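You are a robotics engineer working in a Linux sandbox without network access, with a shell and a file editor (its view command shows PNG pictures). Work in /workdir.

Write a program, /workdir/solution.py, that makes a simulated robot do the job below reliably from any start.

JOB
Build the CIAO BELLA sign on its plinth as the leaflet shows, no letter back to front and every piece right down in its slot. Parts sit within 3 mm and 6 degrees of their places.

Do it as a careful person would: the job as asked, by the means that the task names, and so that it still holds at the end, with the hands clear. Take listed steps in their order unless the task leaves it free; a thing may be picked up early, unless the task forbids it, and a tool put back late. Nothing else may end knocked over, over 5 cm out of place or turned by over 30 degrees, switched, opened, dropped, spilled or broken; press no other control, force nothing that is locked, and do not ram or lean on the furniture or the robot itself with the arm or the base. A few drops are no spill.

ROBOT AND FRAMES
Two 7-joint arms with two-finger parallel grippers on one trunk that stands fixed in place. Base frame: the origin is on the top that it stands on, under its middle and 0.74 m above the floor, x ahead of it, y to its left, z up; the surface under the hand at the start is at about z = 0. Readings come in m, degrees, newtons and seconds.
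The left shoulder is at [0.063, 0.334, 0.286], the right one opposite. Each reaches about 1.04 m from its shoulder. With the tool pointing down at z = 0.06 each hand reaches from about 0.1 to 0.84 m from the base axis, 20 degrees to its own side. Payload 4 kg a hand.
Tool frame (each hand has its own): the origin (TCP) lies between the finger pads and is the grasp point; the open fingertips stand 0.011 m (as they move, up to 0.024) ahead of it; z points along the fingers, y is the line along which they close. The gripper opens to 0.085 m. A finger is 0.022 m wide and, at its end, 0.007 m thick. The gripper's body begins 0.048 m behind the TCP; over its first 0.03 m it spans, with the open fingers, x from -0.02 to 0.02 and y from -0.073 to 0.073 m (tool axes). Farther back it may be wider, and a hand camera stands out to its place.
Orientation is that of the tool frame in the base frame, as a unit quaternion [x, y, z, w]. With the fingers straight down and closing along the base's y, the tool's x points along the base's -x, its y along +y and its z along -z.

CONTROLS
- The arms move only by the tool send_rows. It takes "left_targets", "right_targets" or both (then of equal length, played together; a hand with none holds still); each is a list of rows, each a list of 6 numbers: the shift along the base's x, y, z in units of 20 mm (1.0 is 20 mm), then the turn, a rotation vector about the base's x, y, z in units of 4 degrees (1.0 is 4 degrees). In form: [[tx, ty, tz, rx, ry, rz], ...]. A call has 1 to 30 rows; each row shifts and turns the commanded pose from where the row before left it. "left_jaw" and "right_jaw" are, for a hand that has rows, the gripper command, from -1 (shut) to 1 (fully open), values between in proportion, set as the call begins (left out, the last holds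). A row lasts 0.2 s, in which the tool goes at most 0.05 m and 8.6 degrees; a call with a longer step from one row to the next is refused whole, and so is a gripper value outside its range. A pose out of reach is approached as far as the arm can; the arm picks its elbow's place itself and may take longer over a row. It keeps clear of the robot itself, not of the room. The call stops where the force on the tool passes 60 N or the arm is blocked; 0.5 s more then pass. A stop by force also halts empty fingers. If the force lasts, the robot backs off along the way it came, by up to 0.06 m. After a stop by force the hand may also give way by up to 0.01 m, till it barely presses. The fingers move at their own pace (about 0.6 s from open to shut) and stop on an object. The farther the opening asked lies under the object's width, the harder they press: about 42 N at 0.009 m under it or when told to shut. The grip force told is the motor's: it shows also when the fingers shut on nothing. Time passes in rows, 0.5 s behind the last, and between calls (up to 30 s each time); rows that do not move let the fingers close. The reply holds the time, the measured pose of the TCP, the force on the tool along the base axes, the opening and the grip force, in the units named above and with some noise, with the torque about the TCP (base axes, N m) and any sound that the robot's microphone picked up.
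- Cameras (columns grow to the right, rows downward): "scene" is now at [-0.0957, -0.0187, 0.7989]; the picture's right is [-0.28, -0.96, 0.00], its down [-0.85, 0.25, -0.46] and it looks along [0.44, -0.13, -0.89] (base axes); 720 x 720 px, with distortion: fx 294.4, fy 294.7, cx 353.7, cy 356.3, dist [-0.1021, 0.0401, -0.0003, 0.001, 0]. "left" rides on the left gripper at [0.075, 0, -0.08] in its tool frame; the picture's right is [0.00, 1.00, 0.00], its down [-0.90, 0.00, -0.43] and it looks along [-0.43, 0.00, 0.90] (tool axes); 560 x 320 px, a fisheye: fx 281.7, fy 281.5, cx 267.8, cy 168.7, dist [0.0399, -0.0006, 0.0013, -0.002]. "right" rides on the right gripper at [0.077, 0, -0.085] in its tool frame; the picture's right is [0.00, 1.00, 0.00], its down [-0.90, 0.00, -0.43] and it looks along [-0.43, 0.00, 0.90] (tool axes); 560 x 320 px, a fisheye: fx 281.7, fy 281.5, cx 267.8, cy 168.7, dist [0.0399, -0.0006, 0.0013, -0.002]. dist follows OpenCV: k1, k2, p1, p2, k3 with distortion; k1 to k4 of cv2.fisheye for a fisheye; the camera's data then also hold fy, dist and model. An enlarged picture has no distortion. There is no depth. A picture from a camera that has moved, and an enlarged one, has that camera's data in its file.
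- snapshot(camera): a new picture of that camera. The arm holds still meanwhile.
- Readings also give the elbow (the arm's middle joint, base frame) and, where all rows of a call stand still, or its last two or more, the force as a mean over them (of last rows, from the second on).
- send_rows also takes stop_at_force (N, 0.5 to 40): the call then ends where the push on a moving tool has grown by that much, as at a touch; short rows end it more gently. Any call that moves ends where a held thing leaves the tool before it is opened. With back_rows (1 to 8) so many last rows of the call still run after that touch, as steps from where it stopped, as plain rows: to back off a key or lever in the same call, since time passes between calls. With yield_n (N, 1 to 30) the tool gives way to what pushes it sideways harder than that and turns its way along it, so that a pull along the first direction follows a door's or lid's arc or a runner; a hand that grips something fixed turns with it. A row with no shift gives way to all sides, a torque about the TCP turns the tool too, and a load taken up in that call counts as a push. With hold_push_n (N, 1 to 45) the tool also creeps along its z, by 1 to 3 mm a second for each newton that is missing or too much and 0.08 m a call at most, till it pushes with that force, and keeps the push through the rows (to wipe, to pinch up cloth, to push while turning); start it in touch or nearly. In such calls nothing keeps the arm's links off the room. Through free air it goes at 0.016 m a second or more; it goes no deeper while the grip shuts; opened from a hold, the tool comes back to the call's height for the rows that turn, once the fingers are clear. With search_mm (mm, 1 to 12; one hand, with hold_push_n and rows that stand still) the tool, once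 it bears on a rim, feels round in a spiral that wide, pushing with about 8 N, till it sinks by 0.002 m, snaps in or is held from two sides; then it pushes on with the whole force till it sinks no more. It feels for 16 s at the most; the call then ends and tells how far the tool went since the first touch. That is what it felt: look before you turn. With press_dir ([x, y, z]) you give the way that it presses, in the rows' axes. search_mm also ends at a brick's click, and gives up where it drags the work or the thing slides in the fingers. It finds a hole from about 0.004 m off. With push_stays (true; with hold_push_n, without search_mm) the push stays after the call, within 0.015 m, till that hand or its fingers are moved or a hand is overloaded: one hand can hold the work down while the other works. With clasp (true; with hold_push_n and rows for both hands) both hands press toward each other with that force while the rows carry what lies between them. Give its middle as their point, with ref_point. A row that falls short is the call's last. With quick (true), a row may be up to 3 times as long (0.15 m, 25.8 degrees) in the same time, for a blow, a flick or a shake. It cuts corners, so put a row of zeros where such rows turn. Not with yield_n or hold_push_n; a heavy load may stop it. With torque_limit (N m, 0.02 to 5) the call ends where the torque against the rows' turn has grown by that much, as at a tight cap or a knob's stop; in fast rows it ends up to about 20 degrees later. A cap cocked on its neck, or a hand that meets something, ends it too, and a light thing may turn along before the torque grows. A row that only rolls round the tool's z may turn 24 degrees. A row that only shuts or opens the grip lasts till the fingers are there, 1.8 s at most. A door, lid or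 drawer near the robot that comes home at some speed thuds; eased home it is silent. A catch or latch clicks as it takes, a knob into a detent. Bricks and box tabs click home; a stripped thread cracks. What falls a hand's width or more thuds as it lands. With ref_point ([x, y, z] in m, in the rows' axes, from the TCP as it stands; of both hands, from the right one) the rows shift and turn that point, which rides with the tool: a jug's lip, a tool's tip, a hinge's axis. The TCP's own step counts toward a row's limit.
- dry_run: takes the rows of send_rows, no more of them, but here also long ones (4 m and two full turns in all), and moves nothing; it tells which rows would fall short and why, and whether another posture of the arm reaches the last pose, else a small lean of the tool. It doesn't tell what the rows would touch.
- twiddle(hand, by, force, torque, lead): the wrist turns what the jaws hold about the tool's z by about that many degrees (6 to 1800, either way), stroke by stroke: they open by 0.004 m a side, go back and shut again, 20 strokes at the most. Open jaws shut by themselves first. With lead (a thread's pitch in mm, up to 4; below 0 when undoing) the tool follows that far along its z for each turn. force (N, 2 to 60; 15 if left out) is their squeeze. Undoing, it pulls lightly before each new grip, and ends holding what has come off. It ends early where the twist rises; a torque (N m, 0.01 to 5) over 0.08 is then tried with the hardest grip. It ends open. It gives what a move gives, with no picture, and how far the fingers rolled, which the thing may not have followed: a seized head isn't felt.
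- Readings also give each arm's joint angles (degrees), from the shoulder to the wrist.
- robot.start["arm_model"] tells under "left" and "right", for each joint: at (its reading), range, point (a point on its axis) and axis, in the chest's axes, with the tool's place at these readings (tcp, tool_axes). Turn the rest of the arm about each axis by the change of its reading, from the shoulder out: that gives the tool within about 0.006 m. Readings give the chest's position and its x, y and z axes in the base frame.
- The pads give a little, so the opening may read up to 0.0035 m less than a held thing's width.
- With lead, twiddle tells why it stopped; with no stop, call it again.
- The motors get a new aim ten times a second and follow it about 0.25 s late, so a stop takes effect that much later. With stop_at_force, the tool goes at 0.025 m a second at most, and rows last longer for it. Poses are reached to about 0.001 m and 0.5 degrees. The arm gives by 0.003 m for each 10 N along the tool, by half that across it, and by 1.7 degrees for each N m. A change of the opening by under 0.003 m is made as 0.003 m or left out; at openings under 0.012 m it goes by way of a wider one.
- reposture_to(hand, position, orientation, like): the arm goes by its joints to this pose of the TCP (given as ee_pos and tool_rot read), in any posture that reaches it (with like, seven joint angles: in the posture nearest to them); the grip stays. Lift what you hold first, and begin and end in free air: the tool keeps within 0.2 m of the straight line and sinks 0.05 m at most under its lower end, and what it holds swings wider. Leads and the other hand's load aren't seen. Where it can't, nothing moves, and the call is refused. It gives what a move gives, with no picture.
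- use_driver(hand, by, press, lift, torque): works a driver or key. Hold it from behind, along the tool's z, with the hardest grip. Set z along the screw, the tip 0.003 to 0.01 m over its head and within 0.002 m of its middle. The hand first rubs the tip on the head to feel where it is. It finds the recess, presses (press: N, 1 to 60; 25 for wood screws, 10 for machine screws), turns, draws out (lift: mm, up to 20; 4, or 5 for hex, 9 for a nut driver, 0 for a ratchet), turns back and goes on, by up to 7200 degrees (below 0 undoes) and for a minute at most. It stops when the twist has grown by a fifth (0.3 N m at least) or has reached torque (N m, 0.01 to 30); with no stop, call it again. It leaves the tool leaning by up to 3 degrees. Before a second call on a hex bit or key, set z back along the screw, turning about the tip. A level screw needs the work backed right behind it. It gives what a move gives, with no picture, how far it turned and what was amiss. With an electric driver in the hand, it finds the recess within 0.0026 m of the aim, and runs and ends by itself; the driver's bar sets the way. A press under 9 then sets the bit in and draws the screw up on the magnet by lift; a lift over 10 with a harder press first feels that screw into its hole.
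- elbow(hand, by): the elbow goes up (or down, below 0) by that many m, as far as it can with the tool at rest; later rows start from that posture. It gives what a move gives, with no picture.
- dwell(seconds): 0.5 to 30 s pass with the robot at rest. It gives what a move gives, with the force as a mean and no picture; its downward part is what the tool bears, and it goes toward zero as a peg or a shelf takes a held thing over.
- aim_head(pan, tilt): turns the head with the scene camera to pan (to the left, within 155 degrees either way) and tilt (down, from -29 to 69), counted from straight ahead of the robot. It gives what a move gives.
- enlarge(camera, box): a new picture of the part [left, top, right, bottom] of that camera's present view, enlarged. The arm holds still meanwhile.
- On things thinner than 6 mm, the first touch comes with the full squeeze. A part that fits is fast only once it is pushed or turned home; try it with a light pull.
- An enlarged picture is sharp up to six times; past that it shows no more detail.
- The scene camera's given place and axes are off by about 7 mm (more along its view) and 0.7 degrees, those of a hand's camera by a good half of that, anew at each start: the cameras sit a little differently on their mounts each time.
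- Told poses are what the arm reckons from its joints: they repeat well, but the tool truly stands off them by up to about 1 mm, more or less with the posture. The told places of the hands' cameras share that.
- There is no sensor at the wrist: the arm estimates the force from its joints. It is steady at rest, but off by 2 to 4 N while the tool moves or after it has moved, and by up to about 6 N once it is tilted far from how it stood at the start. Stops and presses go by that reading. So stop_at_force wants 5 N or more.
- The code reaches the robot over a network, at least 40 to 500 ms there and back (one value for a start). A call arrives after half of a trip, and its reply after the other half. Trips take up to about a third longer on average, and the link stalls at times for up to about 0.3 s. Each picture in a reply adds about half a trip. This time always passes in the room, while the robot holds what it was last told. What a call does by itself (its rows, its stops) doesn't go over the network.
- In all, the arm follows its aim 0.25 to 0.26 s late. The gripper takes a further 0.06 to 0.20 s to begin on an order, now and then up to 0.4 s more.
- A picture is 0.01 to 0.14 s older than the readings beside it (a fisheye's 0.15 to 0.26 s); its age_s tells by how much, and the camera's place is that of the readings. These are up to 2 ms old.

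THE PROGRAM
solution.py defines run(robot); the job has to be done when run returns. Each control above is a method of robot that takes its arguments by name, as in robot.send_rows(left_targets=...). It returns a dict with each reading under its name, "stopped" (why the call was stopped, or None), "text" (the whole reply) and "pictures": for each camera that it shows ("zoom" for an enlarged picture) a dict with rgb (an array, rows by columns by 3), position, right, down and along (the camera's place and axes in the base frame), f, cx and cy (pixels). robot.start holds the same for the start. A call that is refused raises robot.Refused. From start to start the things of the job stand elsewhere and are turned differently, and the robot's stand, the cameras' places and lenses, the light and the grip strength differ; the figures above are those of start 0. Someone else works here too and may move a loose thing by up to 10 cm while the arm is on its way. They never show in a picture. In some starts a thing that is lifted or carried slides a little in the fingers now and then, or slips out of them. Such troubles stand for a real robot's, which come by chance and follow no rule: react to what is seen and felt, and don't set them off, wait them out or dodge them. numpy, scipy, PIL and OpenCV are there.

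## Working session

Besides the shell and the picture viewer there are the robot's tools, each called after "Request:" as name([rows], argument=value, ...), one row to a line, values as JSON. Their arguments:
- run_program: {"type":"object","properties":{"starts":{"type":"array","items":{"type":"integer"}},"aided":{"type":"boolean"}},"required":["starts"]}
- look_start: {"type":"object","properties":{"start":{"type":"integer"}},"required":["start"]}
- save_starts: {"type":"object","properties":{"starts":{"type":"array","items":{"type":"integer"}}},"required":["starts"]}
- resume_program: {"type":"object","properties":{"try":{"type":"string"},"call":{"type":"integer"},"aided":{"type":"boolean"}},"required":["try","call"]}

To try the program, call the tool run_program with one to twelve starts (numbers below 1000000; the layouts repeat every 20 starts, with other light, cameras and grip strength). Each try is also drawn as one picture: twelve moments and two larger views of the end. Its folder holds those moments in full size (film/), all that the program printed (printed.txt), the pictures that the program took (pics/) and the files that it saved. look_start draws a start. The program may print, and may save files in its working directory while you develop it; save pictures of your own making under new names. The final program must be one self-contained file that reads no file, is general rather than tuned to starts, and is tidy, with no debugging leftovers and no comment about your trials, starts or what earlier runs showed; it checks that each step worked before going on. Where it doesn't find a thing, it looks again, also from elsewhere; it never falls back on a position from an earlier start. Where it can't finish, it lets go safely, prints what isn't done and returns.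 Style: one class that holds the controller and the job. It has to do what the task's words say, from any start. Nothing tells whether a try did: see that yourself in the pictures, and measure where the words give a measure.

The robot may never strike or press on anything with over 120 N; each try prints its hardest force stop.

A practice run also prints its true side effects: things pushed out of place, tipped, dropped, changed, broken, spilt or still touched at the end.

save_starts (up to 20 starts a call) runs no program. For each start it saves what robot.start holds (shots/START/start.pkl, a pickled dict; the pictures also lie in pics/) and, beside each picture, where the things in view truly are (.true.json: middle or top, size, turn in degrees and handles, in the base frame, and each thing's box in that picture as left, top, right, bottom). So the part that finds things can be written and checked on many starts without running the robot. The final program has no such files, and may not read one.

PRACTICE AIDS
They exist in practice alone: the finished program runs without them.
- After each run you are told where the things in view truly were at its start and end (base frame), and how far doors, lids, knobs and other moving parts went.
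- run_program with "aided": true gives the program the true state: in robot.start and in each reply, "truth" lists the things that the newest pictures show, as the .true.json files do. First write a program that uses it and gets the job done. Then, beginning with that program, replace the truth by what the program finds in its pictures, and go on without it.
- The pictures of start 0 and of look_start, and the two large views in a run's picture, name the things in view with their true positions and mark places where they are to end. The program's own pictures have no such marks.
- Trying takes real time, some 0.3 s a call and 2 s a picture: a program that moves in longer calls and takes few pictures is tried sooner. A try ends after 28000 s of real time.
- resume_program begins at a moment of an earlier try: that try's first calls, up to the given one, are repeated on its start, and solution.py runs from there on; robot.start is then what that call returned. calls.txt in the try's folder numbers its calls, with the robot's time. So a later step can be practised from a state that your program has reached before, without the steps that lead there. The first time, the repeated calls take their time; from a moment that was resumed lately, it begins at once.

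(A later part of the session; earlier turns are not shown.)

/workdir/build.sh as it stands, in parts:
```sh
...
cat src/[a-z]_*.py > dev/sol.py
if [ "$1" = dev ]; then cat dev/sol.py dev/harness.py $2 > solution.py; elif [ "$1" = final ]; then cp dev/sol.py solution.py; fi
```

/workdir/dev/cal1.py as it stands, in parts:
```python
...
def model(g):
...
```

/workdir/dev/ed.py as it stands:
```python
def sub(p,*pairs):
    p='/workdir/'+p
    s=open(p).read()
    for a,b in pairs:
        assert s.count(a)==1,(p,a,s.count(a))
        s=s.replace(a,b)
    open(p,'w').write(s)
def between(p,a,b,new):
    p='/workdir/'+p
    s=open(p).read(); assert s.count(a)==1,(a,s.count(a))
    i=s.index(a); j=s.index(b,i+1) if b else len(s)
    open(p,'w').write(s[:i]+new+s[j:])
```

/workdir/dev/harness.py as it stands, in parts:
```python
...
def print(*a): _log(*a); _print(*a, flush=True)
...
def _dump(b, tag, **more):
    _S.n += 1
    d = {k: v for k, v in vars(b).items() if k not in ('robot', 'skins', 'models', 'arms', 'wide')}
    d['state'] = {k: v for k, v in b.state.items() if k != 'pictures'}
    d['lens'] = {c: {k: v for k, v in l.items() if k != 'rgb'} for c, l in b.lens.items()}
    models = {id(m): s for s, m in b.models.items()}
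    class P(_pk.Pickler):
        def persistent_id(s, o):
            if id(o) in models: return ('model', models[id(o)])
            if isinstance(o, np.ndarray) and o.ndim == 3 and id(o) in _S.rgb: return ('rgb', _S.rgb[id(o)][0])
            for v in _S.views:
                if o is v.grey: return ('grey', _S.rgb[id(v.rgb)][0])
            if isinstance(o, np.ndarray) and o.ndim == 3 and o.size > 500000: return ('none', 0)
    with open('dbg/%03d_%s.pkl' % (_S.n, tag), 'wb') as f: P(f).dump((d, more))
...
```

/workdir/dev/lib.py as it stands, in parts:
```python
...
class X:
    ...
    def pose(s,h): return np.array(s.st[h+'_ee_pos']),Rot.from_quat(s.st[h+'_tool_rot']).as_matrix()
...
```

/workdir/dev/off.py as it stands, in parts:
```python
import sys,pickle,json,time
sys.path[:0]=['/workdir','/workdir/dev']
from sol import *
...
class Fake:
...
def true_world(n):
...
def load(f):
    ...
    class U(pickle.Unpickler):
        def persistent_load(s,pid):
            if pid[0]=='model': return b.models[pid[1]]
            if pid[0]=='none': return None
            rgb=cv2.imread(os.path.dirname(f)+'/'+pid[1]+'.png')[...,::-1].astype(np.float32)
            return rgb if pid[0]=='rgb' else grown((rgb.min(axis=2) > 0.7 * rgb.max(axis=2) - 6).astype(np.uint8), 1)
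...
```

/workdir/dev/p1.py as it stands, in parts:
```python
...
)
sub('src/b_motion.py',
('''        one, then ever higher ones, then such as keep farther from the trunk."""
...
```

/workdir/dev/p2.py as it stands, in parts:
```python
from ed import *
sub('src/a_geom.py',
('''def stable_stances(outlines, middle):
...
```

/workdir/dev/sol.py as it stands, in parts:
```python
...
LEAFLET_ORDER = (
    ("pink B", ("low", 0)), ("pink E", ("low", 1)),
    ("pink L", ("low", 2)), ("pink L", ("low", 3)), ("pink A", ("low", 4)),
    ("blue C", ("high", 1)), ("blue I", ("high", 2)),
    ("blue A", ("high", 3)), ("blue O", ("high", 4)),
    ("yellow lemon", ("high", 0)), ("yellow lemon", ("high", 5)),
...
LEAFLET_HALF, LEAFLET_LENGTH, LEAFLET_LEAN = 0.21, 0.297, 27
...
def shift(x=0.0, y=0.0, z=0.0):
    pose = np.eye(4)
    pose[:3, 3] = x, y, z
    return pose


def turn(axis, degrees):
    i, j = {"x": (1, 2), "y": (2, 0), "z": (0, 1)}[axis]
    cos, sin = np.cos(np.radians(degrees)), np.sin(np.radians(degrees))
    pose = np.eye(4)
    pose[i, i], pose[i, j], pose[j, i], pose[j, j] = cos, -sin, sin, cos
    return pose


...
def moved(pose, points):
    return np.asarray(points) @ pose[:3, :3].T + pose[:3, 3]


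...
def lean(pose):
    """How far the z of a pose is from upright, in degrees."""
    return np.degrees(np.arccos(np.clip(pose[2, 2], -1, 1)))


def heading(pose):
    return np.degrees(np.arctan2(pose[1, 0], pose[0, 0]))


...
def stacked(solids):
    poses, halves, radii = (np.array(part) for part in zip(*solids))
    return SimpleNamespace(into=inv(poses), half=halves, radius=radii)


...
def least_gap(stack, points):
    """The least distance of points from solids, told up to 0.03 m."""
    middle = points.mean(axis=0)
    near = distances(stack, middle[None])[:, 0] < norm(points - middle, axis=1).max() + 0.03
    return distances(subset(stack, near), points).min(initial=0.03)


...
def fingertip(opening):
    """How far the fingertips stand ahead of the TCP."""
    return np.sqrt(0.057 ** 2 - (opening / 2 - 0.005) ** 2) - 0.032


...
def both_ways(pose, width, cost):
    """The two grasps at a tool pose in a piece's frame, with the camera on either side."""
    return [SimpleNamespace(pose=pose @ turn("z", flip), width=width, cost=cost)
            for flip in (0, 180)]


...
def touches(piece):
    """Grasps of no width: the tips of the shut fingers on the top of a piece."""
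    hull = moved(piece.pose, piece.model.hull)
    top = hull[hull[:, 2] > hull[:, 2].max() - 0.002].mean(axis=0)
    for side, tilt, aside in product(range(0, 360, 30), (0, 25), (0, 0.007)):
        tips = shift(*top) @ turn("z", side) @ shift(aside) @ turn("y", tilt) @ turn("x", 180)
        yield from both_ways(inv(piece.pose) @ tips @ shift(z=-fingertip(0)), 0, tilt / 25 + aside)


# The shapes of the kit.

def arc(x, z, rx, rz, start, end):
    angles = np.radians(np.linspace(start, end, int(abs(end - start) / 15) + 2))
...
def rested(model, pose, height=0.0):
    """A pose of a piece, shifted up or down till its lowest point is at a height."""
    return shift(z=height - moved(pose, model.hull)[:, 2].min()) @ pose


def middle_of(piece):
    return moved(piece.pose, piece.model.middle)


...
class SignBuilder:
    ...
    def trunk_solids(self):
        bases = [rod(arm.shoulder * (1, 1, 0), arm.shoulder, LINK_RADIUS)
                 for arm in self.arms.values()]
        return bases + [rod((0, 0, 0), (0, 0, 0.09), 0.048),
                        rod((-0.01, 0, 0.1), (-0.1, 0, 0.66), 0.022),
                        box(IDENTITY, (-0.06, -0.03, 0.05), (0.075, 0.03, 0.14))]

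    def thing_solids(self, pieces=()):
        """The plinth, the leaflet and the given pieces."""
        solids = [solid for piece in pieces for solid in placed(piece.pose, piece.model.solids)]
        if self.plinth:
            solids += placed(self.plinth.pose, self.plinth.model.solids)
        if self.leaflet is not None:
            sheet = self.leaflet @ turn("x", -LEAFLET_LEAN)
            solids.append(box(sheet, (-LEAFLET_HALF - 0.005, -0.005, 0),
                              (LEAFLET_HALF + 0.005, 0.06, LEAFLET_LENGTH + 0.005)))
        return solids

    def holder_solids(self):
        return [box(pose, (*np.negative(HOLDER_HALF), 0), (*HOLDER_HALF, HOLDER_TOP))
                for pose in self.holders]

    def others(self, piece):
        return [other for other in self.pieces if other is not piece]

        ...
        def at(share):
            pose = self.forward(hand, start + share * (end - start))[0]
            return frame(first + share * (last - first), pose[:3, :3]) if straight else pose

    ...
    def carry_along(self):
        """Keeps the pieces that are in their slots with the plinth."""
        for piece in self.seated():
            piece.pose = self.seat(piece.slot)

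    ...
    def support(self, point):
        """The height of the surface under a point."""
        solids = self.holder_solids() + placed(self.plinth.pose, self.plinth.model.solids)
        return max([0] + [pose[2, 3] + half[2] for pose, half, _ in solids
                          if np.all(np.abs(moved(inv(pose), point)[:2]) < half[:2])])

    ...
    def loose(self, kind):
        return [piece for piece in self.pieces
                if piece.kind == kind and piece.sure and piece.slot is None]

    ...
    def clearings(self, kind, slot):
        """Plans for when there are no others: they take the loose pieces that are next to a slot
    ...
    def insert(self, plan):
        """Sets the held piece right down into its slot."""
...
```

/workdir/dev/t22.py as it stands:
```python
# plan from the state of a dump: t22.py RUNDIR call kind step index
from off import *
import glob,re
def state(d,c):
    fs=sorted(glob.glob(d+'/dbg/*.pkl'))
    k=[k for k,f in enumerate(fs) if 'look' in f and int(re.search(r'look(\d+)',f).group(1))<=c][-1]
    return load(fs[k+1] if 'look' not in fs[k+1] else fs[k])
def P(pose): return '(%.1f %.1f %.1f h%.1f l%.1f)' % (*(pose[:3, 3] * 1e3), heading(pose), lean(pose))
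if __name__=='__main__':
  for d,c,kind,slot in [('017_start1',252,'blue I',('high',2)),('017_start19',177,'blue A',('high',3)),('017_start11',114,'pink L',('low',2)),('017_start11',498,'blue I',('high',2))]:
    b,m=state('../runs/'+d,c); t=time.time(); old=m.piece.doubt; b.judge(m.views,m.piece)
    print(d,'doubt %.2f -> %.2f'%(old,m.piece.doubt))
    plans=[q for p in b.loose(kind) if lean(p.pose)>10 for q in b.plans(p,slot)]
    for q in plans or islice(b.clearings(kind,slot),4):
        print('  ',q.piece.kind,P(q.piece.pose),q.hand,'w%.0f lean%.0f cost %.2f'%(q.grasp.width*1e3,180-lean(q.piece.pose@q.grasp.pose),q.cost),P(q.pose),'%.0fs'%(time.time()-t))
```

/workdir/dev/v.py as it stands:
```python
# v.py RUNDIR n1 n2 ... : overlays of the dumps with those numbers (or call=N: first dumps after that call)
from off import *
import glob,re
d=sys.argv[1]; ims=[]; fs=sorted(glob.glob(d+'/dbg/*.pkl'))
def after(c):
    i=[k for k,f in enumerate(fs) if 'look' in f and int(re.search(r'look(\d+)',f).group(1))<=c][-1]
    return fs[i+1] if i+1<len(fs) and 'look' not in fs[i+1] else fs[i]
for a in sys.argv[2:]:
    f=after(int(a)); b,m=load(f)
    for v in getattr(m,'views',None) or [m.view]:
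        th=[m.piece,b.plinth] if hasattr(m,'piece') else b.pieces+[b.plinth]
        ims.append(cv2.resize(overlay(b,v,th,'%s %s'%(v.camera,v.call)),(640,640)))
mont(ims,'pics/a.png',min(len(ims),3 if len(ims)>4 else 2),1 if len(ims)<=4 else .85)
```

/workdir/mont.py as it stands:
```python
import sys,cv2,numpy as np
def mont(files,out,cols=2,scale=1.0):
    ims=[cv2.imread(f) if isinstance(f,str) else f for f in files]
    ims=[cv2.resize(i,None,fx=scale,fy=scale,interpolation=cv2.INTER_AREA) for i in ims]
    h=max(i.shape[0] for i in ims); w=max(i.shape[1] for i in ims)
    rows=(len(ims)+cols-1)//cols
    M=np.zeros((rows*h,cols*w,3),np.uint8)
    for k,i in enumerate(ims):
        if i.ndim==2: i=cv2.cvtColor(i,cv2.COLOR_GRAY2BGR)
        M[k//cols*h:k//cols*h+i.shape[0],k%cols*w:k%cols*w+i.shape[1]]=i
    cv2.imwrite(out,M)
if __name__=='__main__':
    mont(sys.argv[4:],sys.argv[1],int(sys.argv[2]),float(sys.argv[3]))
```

View /workdir/pics/a.png

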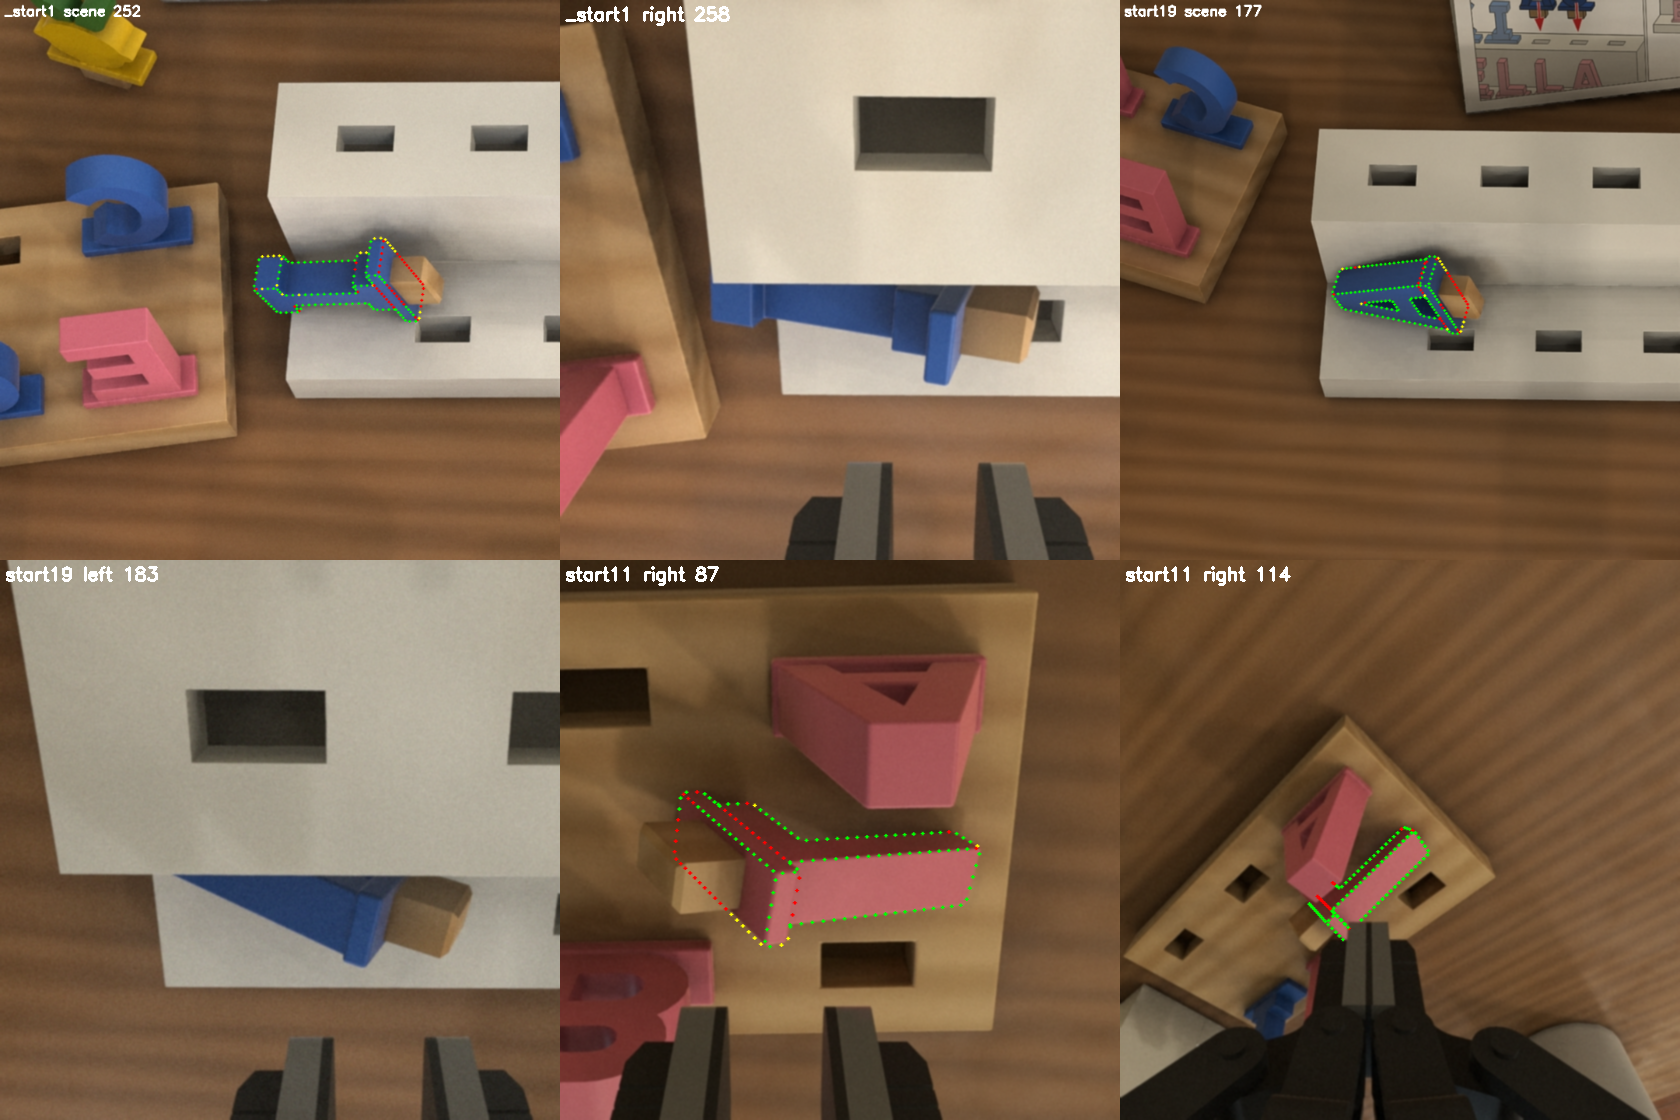

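```bash
cd /workdir; python - <<'EOF'
import sys; sys.path.insert(0,'/workdir/dev')
from ed import *
sub('dev/off.py',("        def persistent_load(s,pid):","        def find_class(s,m,n): return Fake.Refused if n=='Refused' else super().find_class(m,n)\n        def persistent_load(s,pid):"))
sub('dev/harness.py',("('robot', 'skins',","('robot', 'troubles', 'skins',"))
EOF
grep -n "lemon" runs/022_start61/log.txt | tail -32 | grep -v "no hand\|rec " | cut -c1-170 | head -16; python dev/v.py runs/022_start57 367 371 374 381 && cp pics/a.png pics/b.png; python dev/v.py runs/022_start61 706 712 716 725
```

```text
360:[728 1530s]   forget yellow lemon? (527.3 237.5 26.0 h117.9 l87.0) d0.15 s0.34
364:[730 1530s]   + left yellow lemon? (525.2 236.9 26.5 h95.0 l87.5) d0.43 s0.64 
366:[732 1546s]   forget yellow lemon? (525.2 236.9 26.5 h95.0 l87.5) d0.43 s0.64
370:[734 1546s]   + left yellow lemon? (527.3 237.6 25.3 h121.5 l87.1) d0.25 s0.49 
372:[736 1560s]   forget yellow lemon? (527.3 237.6 25.3 h121.5 l87.1) d0.25 s0.49
375:[738 1560s]   + left yellow lemon (528.0 235.8 30.8 h-70.8 l102.1) d0.16 s0.63 
376:[738 1560s] plans 0 cpu 1 yellow lemon (528.0 235.8 30.8 h-70.8 l102.1) d0.16 s0.63
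378:[744 1578s] APPROACH True yellow lemon (359.5 -447.3 15.9 h32.4 l0.2) d0.08 s0.93 right lean 12 w16 cost 1.8 ('high', 0) [-13.  24.   0. 118.  12.  46.  37.]
379:[745 1578s]   loose yellow lemon (357.8 -447.5 16.1 h32.7 l0.1) d0.12 s0.93 moved [-1.6  0.7  0.2]
387:[765 1617s] plans 0 cpu 1 yellow lemon (528.0 235.8 30.8 h-70.8 l102.1) d0.16 s0.63
391:[767 1617s] plans 0 cpu 1 yellow lemon (528.0 235.8 30.8 h-70.8 l102.1) d0.16 s0.63
395:[769 1617s] plans 0 cpu 1 yellow lemon (528.0 235.8 30.8 h-70.8 l102.1) d0.16 s0.63
399:[771 1617s] plans 0 cpu 1 yellow lemon (528.0 235.8 30.8 h-70.8 l102.1) d0.16 s0.63
403:[773 1617s] plans 0 cpu 1 yellow lemon (528.0 235.8 30.8 h-70.8 l102.1) d0.16 s0.63
407:[775 1617s] plans 0 cpu 1 yellow lemon (528.0 235.8 30.8 h-70.8 l102.1) d0.16 s0.63
411:[777 1617s] plans 0 cpu 1 yellow lemon (528.0 235.8 30.8 h-70.8 l102.1) d0.16 s0.63
```

View /workdir/pics/b.png

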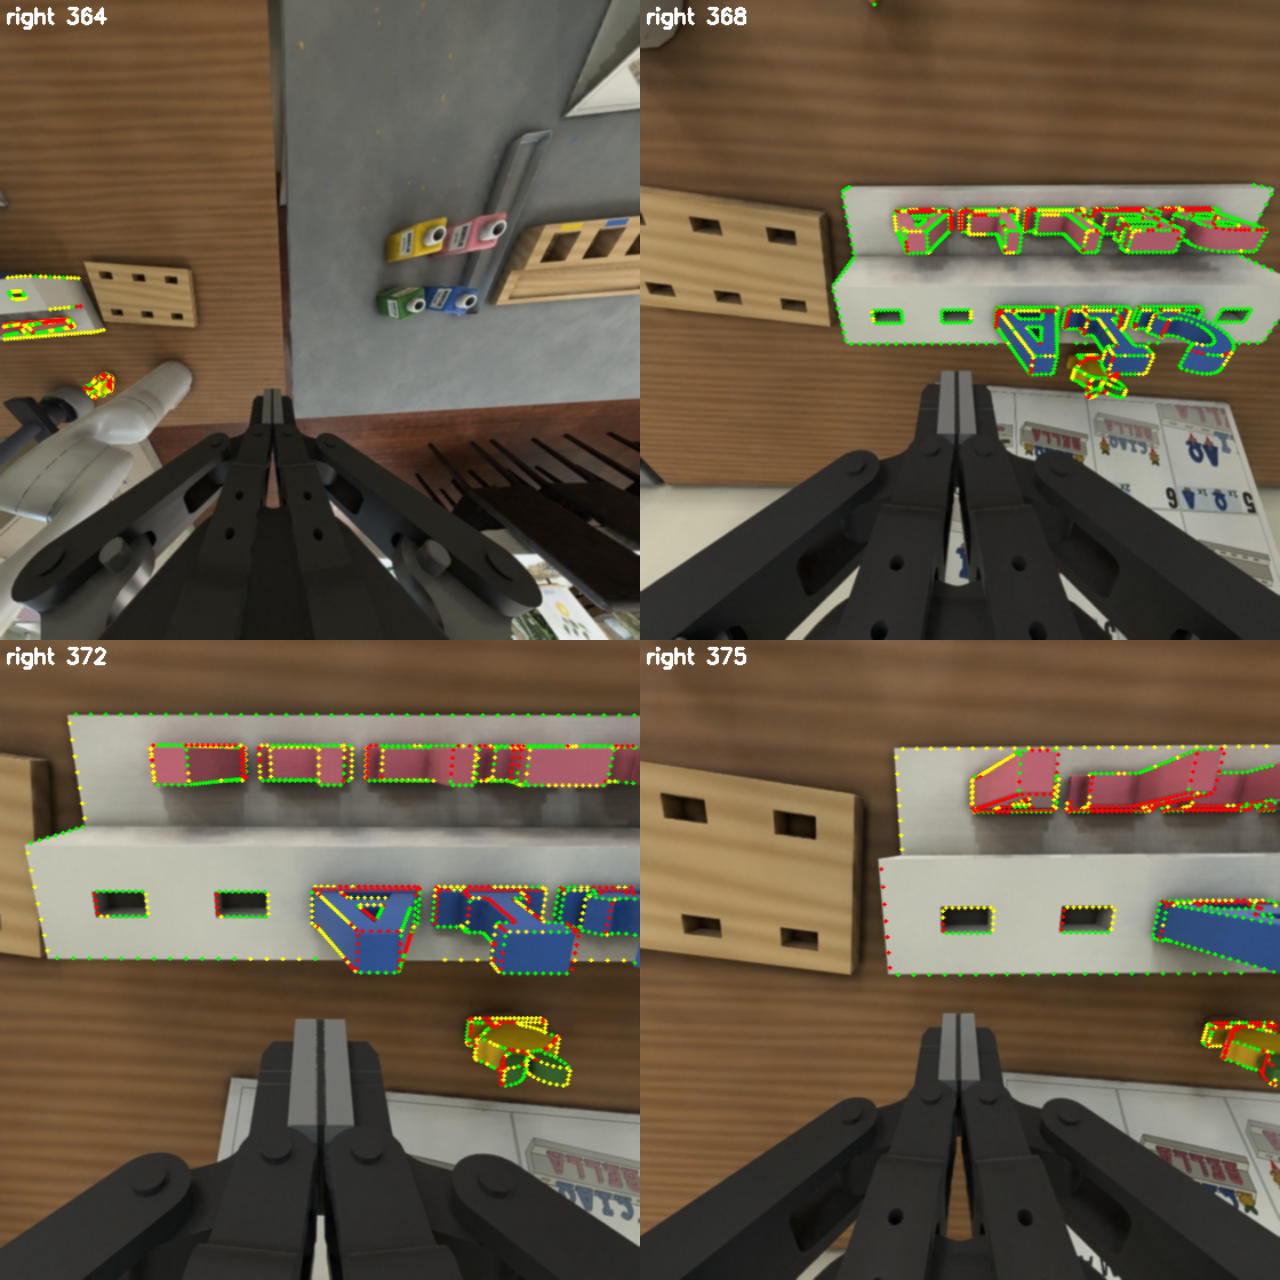

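View /workdir/pics/a.png

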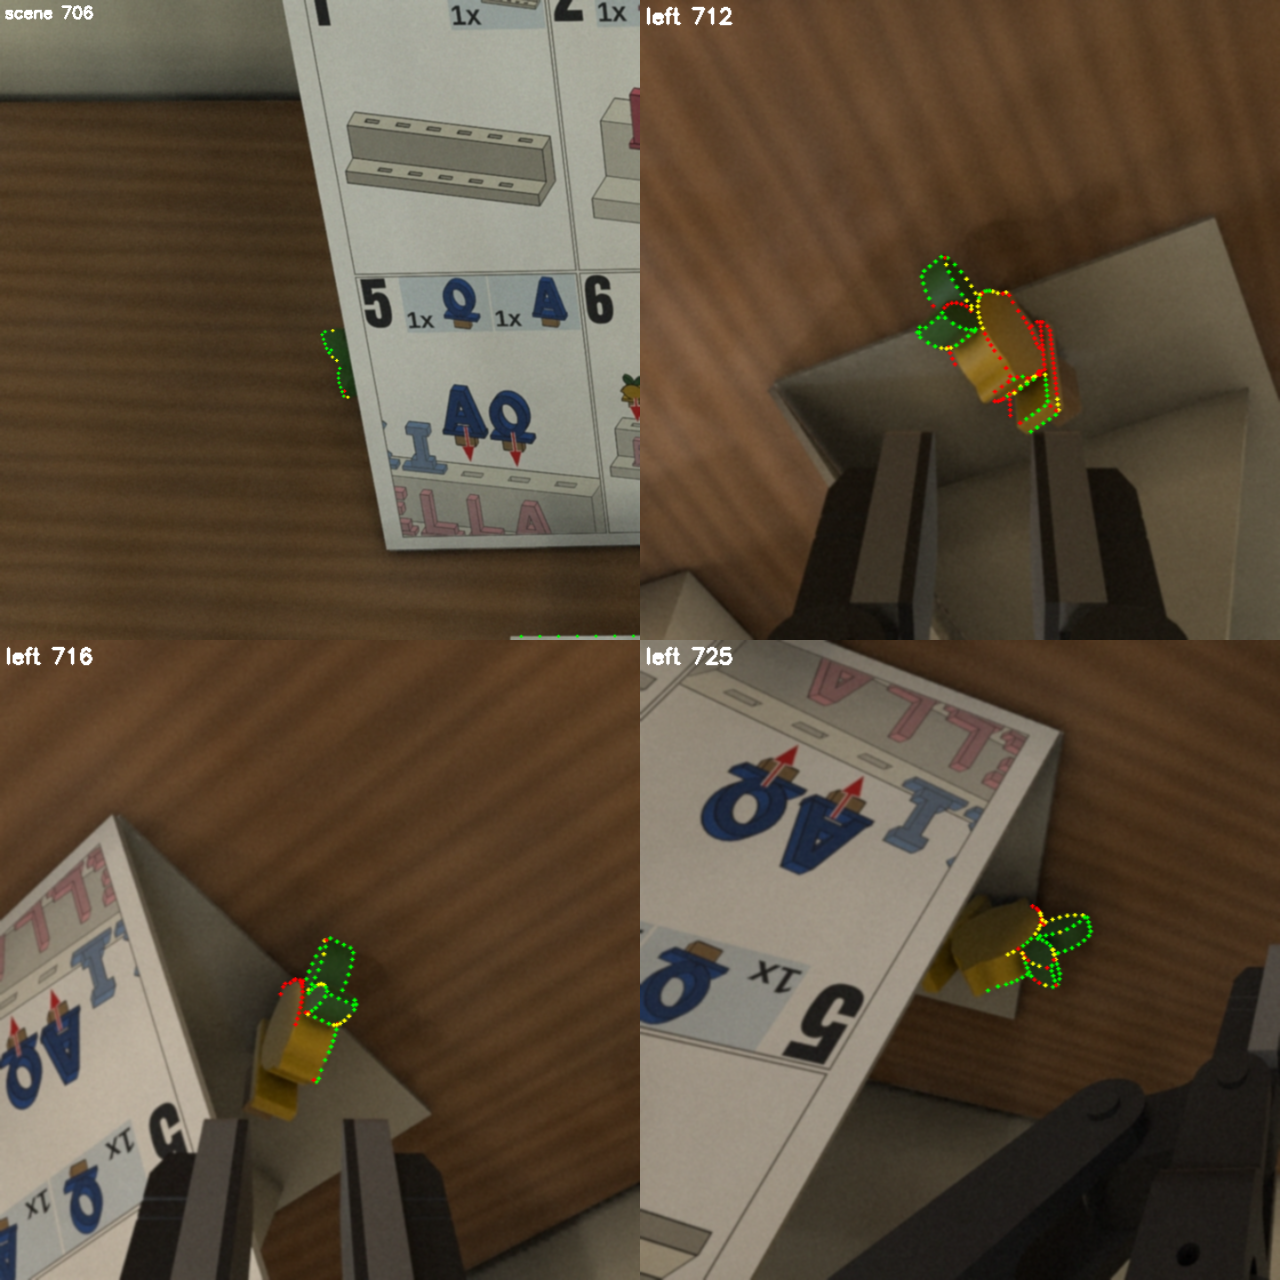

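```bash
cd /workdir; for d in runs/022_* runs/017_* ; do echo "$d forced $(grep -c DROP $d/log.txt) slipped $(grep -c 'slipped out' $d/log.txt) left $(grep -c 'left the tool' $d/log.txt)"; done; grep -h -B3 -A2 "left the tool" runs/022_*/log.txt | grep -v "Setback\|survey" | cut -c1-160
```

```text
runs/022_start52 forced 0 slipped 0 left 0
runs/022_start53 forced 4 slipped 4 left 0
runs/022_start54 forced 2 slipped 2 left 0
runs/022_start55 forced 3 slipped 3 left 0
runs/022_start56 forced 0 slipped 1 left 1
runs/022_start57 forced 2 slipped 3 left 1
runs/022_start58 forced 2 slipped 3 left 1
runs/022_start59 forced 3 slipped 3 left 0
runs/022_start60 forced 0 slipped 0 left 0
runs/022_start61 forced 4 slipped 7 left 3
runs/022_start62 forced 4 slipped 3 left 0
runs/022_start63 forced 4 slipped 4 left 0
runs/017_start0 forced 3 slipped 5 left 2
runs/017_start1 forced 3 slipped 3 left 0
runs/017_start11 forced 3 slipped 3 left 0
runs/017_start16 forced 3 slipped 3 left 0
runs/017_start17 forced 3 slipped 3 left 0
runs/017_start19 forced 3 slipped 3 left 0
runs/017_start3 forced 3 slipped 3 left 0
runs/017_start7 forced 3 slipped 3 left 0
[331 576s] APPROACH True yellow lemon (335.9 600.4 15.9 h150.6 l0.2) d0.07 s0.96 left lean 0 w16 cost 1.1 ('high', 0) [-29.  26.  21. 115. -14.  41. -92.]
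[332 576s]   loose yellow lemon (335.9 600.2 16.1 h150.6 l0.0) d0.06 s0.84 moved [-0.1  0.2  0.2]
[335 582s]   follow  off [ 0.1 -0.1  0.1] F [-0.2, -0.3, -1.0] w 0.016 21.0 1.6s
[338 584s] stop: stopped in row 17 (left hand): the held thing left the tool; the commanded pose is now the measured one
[338 588s]   forget yellow lemon (335.6 490.1 152.1 h26.2 l0.3) d0.06 s0.84
--
[117 300s] APPROACH True pink B (387.7 -210.3 9.0 h90.0 l90.0) d0.13 s0.98 right lean 45 w50 cost 7.4 (540.0 -250.0 16.0 h180.0 l0.0) [ 16.  55.   7.  79. -12. 
[118 300s]   loose pink B (387.2 -211.2 8.9 h90.5 l90.5) d0.04 s0.95 moved [-0.8 -0.1 -0.5]
[121 308s]   follow  off [-0.4  0.2 -0.1] F [-2.2, -0.8, 3.7] w 0.0499 41.4 1.7s
[125 315s] stop: stopped (right hand): the held thing left the tool; the commanded pose is now the measured one
[125 317s]   forget pink B (539.8 -250.2 112.4 h-179.9 l0.3) d0.04 s0.95
--
[152 279s] APPROACH True pink E (500.2 290.1 16.0 h180.0 l0.0) d0.18 s1.00 left lean 0 w16 cost 1.5 ('low', 1) [ -4.  31. -14. 101.  10.  49. -14.]
[153 279s]   loose pink E (500.9 290.7 15.9 h179.9 l0.1) d0.03 s1.00 moved [-0.7 -0.6 -0.1]
[156 286s]   follow  off [ 0.2 -0.3  0.2] F [-1.0, 1.7, 2.1] w 0.0159 29.7 1.5s
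[157 286s] stop: stopped in row 7 (left hand): the held thing left the tool; the commanded pose is now the measured one
[157 288s]   forget pink E (501.4 290.3 112.1 h179.8 l0.3) d0.03 s1.00
--
[204 429s] APPROACH True pink E (419.6 -228.0 9.0 h0.0 l90.0) d0.05 s1.00 right lean 45 w50 cost 8.4 (540.0 -260.0 16.0 h180.0 l0.0) [-20.  41.  -0. 119. -55.  
[205 429s]   loose pink E (419.0 -229.3 8.6 h0.3 l90.2) d0.04 s0.92 moved [-0.6 -0.4  1.3]
[208 436s]   follow  off [-0.1  0.2 -0.1] F [0.5, -0.4, -1.3] w 0.0501 40.1 1.8s
[209 436s] stop: stopped in row 7 (right hand): the held thing left the tool; the commanded pose is now the measured one
[209 438s]   forget pink E (418.1 -228.7 104.3 h0.1 l90.2) d0.04 s0.92
--
[625 1305s] APPROACH True yellow lemon (373.2 280.2 15.8 h71.6 l0.1) d0.07 s0.95 left lean 0 w16 cost 1.1 ('high', 0) [  3.  20.  -7. 126.   4.  35. -85.]
[626 1305s]   loose yellow lemon (374.6 280.5 16.1 h71.5 l0.0) d0.10 s0.92 moved [ 0.7 -1.2  0.3]
[629 1312s]   follow  off [-0.2 -0.3 -0. ] F [0.6, -0.2, 0.5] w 0.016 40.3 1.9s
[632 1314s] stop: stopped in row 9 (left hand): the held thing left the tool; the commanded pose is now the measured one
[632 1317s]   forget yellow lemon (343.4 228.0 139.4 h13.9 l0.3) d0.10 s0.92
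--
[691 1440s] APPROACH True yellow lemon (460.2 459.4 16.0 h90.0 l0.0) d0.12 s0.89 left lean 0 w16 cost 1.1 ('high', 0) [-28.  30. -14. 107.  10.  44.  98.]
[692 1440s]   loose yellow lemon (460.0 459.7 16.1 h90.8 l0.2) d0.05 s0.93 moved [0.3 0.2 0.1]
[695 1447s]   follow  off [-0.8  0.3  0.7] F [0.7, -0.1, -0.1] w 0.016 40.4 1.6s
[698 1449s] stop: stopped in row 6 (left hand): the held thing left the tool; the commanded pose is now the measured one
[698 1452s]   forget yellow lemon (419.6 385.6 129.7 h131.6 l0.1) d0.05 s0.93
```

```bash
cd /workdir; cat dev/t19.py; python - <<'EOF'
import json,glob
for t in json.load(open('/workdir/shots/1/pics/000_scene.true.json'))['things']:
    if 'leaf' in t['name']: print(t)
EOF
cd dev; cat > t23.py <<'EOF'
from t22 import *
for d,c,kind,slot in [('022_start53',290,'blue C',('high',1)),('022_start61',766,'yellow lemon',('high',5))]:
    b,m=state('../runs/'+d,c); t=time.time()
    plans=[q for p in b.loose(kind) if lean(p.pose)>10 for q in b.plans(p,slot)]
    print(d,len(plans),[P(p.pose) for p in b.loose(kind)])
    for q in plans or islice(b.clearings(kind,slot),4):
        print('  ',q.piece.kind,P(q.piece.pose),q.hand,'w%.0f lean%.0f cost %.2f'%(q.grasp.width*1e3,180-lean(q.piece.pose@q.grasp.pose),q.cost),P(q.pose),'%.0fs'%(time.time()-t))
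EOF
python t23.py
```

```text
# planner coverage for dropped pieces
from off import *
import random
for seed in range(int(sys.argv[1]),int(sys.argv[2])):
    R=np.random.default_rng(seed); n=seed%20
    b=true_world(n); b.lens['scene']['position']=[-.0957,0,.8]
    k=R.integers(0,11)
    for kind,slot in LEAFLET_ORDER[:k]:
        b.loose(kind)[0].slot=slot
    b.carry_along()
    kind,slot=LEAFLET_ORDER[k]; p=b.loose(kind)[0]
    things=stacked(b.thing_solids(b.others(p))+b.holder_solids()+b.trunk_solids())
    a,c=middle_of(p),b.seat(slot)[:3,3]
    while True:
        at=a+(c-a)*R.random()+R.normal(0,.05,3)
        S=p.model.stances
        st=S[R.integers(0,2)] if R.random()<.5 else S[R.integers(2,len(S))]
        if lean(st)<60 and R.random()<.8: continue
        pose=rested(p.model,shift(*at[:2])@turn('z',R.random()*360)@st@shift(*-p.model.middle),b.support(at))
        if least_gap(things,moved(shift(z=.002)@pose,p.model.hull))>0: break
    p.pose=pose; out=['%d L%d %s l%d at %s:'%(seed,n,kind,lean(pose),(middle_of(p)*1e3).round())]; t=time.time()
    for stage in range(7):
        pl=sorted((q for q in b.plans(p,slot)),key=lambda q:q.cost) or list(islice(b.clearings(kind,slot),1))
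        if not pl: out.append('NONE'); break
        q=pl[0]; tilt=180-lean(q.grasp.pose); m=q.piece
        out.append('%s%s%d%s/%.1f'%('' if m is p else '['+m.kind+']',q.hand[0],round(tilt),'DRAG' if q.grasp.width==0 else 'e'*int(q.grasp.width>.03),q.cost)+('' if q.slot else '>(%.2f %.2f l%d)'%(*q.pose[:2,3],lean(q.pose))))
        m.slot=q.slot; m.pose=q.pose if q.slot else rested(m.model,q.pose)
        if q.slot: break
    else: out.append('LOOP')
    print(' '.join(out),'%.0fs'%(time.time()-t),flush=True)
{'name': 'leaflet', 'centre': [0.513, 0.052, 0.133], 'size': [0.42, 0.193, 0.265], 'yaw': -89.0, 'tilt': 0, 'foot_top_z': [0.0, 0.265], 'box': [195, 122, 422, 278]}
022_start53 0 ['(132.1 338.0 8.9 h-175.0 l90.9)']
022_start61 0 ['(528.0 235.8 30.8 h-70.8 l102.1)']
```

```bash
cd /workdir/dev; cp sol.py sol_v6.py; cat > /tmp/e.py <<'EOF'
import sys; sys.path.insert(0,'/workdir/dev')
from ed import *
between('src/a_geom.py',"    for side, tilt, aside in product(range(0, 360, 30), (0, 25), (0, 0.007)):","\n\n# The shapes of the kit.",
'''    for side, (tilt, roll, aside) in product(range(0, 360, 30), (
            (0, 0, 0), (0, 0, 0.007), (25, 0, 0), (25, 0, 0.007), (50, 0, 0), (45, 90, 0))):
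        tips = shift(*top) @ turn("z", side) @ shift(aside) @ turn("y", tilt) @ turn("z", roll)
        tool = tips @ turn("x", 180) @ shift(z=-fingertip(0))
        yield from both_ways(inv(piece.pose) @ tool, 0, tilt / 25 + aside)
''')
sub('src/b_motion.py',("(LEAFLET_HALF + 0.005, 0.06, LEAFLET_LENGTH + 0.005)","(LEAFLET_HALF + 0.005, 0.008, LEAFLET_LENGTH + 0.005)"))
EOF
python /tmp/e.py; ../build.sh; python t23.py; cat > t24.py <<'EOF'
# planner coverage for pieces that lie against things: t24.py from to [where]
from off import *
for seed in range(int(sys.argv[1]),int(sys.argv[2])):
    R=np.random.default_rng(seed); n=seed%20
    b=true_world(n); b.lens['scene']['position']=[-.0957,0,.8]
    where=sys.argv[3] if len(sys.argv)>3 else ['base','back','front','leaflet','holder','gap'][seed%6]
    k=R.integers(5 if where in('back','gap') else 0,11)
    for kind,slot in LEAFLET_ORDER[:k]: b.loose(kind)[0].slot=slot
    b.carry_along()
    kind,slot=LEAFLET_ORDER[k]; p=b.loose(kind)[0]
    things=stacked(b.thing_solids(b.others(p))+b.holder_solids()+b.trunk_solids())
    for _ in range(20000):
        u=R.uniform(-1,1); h=R.random()*360; s=R.choice([-1,1])
        if where=='base': at=moved(shift(.063,s*.334)@turn('z',u*90),(R.uniform(.055,.1),0,0))
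        if where=='back': at=moved(b.plinth.pose,(u*.18,R.uniform(.06,.1),0))
        if where=='front': at=moved(b.plinth.pose,(u*.18,-R.uniform(.06,.1),0))
        if where=='gap': at=moved(b.plinth.pose,(u*.15,R.uniform(-.02,-.005),0)); h=heading(b.plinth.pose)+R.normal(0,3)+90+s*90
        if where=='leaflet': at=moved(b.leaflet,(s*R.uniform(.18,.24),R.uniform(0,.12),0) if R.random()<.4 else (u*.2,-R.uniform(0,.04),0))
        if where=='holder': at=moved(b.holders[R.integers(len(b.holders))],(u*.14,R.uniform(-.1,.1),0))
        if where in('back','front') and R.random()<.5: h=heading(b.plinth.pose)+R.normal(0,3)+90+s*90
        S=p.model.stances
        st=S[R.integers(0,2)] if R.random()<.5 else S[R.integers(2,len(S))]
        if lean(st)<60 and R.random()<.8: continue
        pose=rested(p.model,shift(*at[:2])@turn('z',h)@st@shift(*-p.model.middle),b.support(at))
        up=moved(shift(z=.007)@pose,p.model.hull)
        if least_gap(things,moved(shift(z=.002)@pose,p.model.hull))>0 and least_gap(things,up)<.006: break
    else: continue
    p.pose=pose; out=['%d L%d %s %s l%d%s at %s:'%(seed,n,where,kind,lean(pose),'F' if abs(pose[2,1])>.9 else 'E',(middle_of(p)*1e3).round())]; t=time.time()
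    for stage in range(9):
        pl=sorted((q for q in b.plans(p,slot)),key=lambda q:q.cost) or list(islice(b.clearings(kind,slot),1))
        if not pl: out.append('NONE'); break
        q=pl[0]; m=q.piece; tilt=180-lean(m.pose@q.grasp.pose)
        out.append('%s%s%d%s'%('' if m is p else '['+m.kind+']',q.hand[0],round(tilt),'DRAG' if q.grasp.width==0 else 'e'*int(q.grasp.width>.03)))
        m.slot=q.slot; m.pose=q.pose if q.slot else rested(m.model,q.pose,b.support(moved(q.pose,m.model.middle)))
        if q.slot: break
    else: out.append('LOOP')
    print(' '.join(out),'%.0fs'%(time.time()-t),flush=True)
EOF
export OMP_NUM_THREADS=1 OPENBLAS_NUM_THREADS=1; (timeout 520 python t24.py 0 42 > /tmp/a.txt 2>&1 &) ; timeout 520 python t24.py 42 84 > /tmp/b.txt 2>&1; sleep 5; cat /tmp/a.txt /tmp/b.txt | sort -k3,3 -s
```

```text
022_start53 0 ['(132.1 338.0 8.9 h-175.0 l90.9)']
   blue C (132.1 338.0 8.9 h-175.0 l90.9) left w0 lean45 cost 0.76 (162.2 389.9 8.9 h-175.0 l90.9) 4s
   blue C (132.1 338.0 8.9 h-175.0 l90.9) left w0 lean45 cost 0.83 (132.2 398.0 8.9 h-175.0 l90.9) 4s
   blue C (132.1 338.0 8.9 h-175.0 l90.9) left w0 lean45 cost 1.32 (184.1 367.9 8.9 h-175.0 l90.9) 4s
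022_start61 0 ['(528.0 235.8 30.8 h-70.8 l102.1)']
1 L1 back blue A l90F at [348. -28.   9.]: r0DRAG l0DRAG l0DRAG l0DRAG l0DRAG l0DRAG l0DRAG l0DRAG l0DRAG LOOP 52s
7 L7 back yellow lemon l87E at [350. -79.  26.]: r3 l45 l0 10s
13 L13 back yellow lemon l51E at [378. -38.  37.]: r0DRAG r0DRAG l0DRAG r0DRAG r0DRAG r4 r0 32s
19 L19 back blue O l90F at [394. -36.   9.]: r0DRAG r0DRAG r0DRAG r0DRAG r0 r45e r0 31s
25 L5 back blue O l94E at [380.   2.  23.]: l25DRAG l53 l0 12s
43 L3 back blue O l90F at [ 405. -230.    9.]: r0 l45e l0 12s
49 L9 back blue C l90F at [398.  44.   9.]: l0DRAG l0 l45e l0 14s
55 L15 back yellow lemon l102E at [377. -93.  24.]: l25DRAG r12 l55 r0 17s
61 L1 back blue A l90F at [349. 141.   9.]: r0e r45e r0 11s
0 L0 base yellow lemon l90F at [  91. -256.    9.]: [yellow lemon]r0 [yellow lemon]r0 [yellow lemon]r0 [yellow lemon]r0 [yellow lemon]r0 [yellow lemon]r0 [yellow lemon]r0 [yellow lemon]r0 [yellow lemon]r0 LOOP 46s
6 L6 base pink A l90F at [ 142. -335.    9.]: r45DRAG r25DRAG [yellow lemon]r35e r25DRAG r25DRAG r25DRAG r45e l12 29s
12 L12 base blue I l90F at [ 130. -262.    9.]: l45e l0 6s
18 L18 base yellow lemon l102E at [ 133. -292.   24.]: [yellow lemon]l42 [yellow lemon]l22 [yellow lemon]l0 [yellow lemon]l0 [yellow lemon]l0 [yellow lemon]l0 [yellow lemon]l0 [yellow lemon]l0 [yellow lemon]l0 LOOP 36s
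24 L4 base pink A l51E at [ 137. -357.   40.]: [blue I]r42 r39 11s
42 L2 base pink B l90F at [148. 318.   9.]: [yellow lemon]l32 l50DRAG r25DRAG r45e r0 16s
48 L8 base pink E l90F at [  86. -413.    9.]: r45DRAG r45DRAG l25DRAG l25DRAG l55e r0 62s
54 L14 base pink L l118E at [ 147. -285.    9.]: r45DRAG r45DRAG l29 l29 l29 l29 l29 l29 l29 LOOP 77s
60 L0 base pink E l96E at [ 65. 403.  22.]: l38 l57 r0 13s
2 L2 front yellow lemon l87E at [ 223. -121.   26.]: l3 r55 10s
8 L8 front blue A l106E at [237. 308.  17.]: r0DRAG r16 r51 l0 31s
14 L14 front pink E l90F at [ 175. -188.    9.]: l0e l45e r0 10s
20 L0 front yellow lemon l90F at [ 218. -259.    9.]: l0e l45e r0 21s
26 L6 front yellow lemon l87E at [ 169. -114.   26.]: l3 l55 10s
44 L4 front blue A l51E at [189.  21.  40.]: l0DRAG r0DRAG r0DRAG l0DRAG l0DRAG r0DRAG r11 l0 45s
50 L10 front blue O l94E at [237.   6.  23.]: l0DRAG l52 r0 12s
56 L16 front pink A l51E at [238. 291.  40.]: r0DRAG l39 8s
62 L2 front pink A l180E at [ 236. -149.   32.]: l0 r45 r51 r0 20s
5 L5 gap yellow lemon l180E at [293. -76.  54.]: [yellow lemon]r12 [yellow lemon]l0 [yellow lemon]l0 [yellow lemon]l0 [yellow lemon]l0 [yellow lemon]l0 [yellow lemon]l0 [yellow lemon]l0 [yellow lemon]l0 LOOP 37s
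11 L11 gap blue C l97E at [295.   2.  47.]: NONE 3s
17 L17 gap yellow lemon l87E at [245.  56.  52.]: [yellow lemon]l0 [yellow lemon]l0 [yellow lemon]l0 [yellow lemon]l0 [yellow lemon]l0 [yellow lemon]l0 [yellow lemon]l0 [yellow lemon]l0 [yellow lemon]l0 LOOP 39s
23 L3 gap blue C l97E at [ 296. -100.   47.]: NONE 3s
47 L7 gap blue C l0E at [ 248. -208.   74.]: NONE 2s
53 L13 gap yellow lemon l102E at [292. -59.  50.]: [yellow lemon]l0 [yellow lemon]l0 [yellow lemon]l0 [yellow lemon]l0 [yellow lemon]l0 [yellow lemon]l0 [yellow lemon]l0 [yellow lemon]l0 [yellow lemon]l0 LOOP 36s
59 L19 gap yellow lemon l87E at [300.  72.  52.]: [yellow lemon]r0 [yellow lemon]r0 [yellow lemon]r0 [yellow lemon]r0 [yellow lemon]r0 [yellow lemon]r0 [yellow lemon]r0 [yellow lemon]r0 [yellow lemon]r0 LOOP 42s
4 L4 holder blue A l51E at [ 153. -500.   40.]: r51 1s
10 L10 holder blue O l0E at [ 329. -388.   48.]: r0 2s
16 L16 holder blue C l90F at [203. -12.   9.]: r0 r45e l0 14s
22 L2 holder blue O l94E at [ 472. -418.   23.]: r40 r0 4s
46 L6 holder blue C l90F at [ 347. -423.    9.]: r0 r45e r0 7s
52 L12 holder yellow lemon l102E at [440. 417.  24.]: l12 l55 l0 10s
58 L18 holder blue C l0E at [ 333. -235.   48.]: l0 2s
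64 L4 holder blue C l90F at [ 202. -369.   31.]: l0e r45e l0 21s
3 L3 leaflet blue O l94E at [584. 133.  23.]: l40 l55 r0 8s
9 L9 leaflet pink A l90F at [ 507. -249.    9.]: r25DRAG r0e r45e r0 16s
15 L15 leaflet yellow lemon l90F at [446. 100.   9.]: l0 l45e l0 11s
21 L1 leaflet pink L l0E at [451. 261.  48.]: NONE 2s
27 L7 leaflet pink B l90F at [ 452. -141.    9.]: r0e l45e l0 13s
45 L5 leaflet yellow lemon l90F at [594. 181.   9.]: l45DRAG r55e l0 10s
51 L11 leaflet pink A l90F at [488.  14.   9.]: l0DRAG l0 l45e l0 13s
57 L17 leaflet pink B l90F at [ 496. -132.    9.]: r45DRAG r0e r45e r0 13s
63 L3 leaflet blue C l90F at [506.  85.   9.]: l0DRAG l45e r0 11s
```

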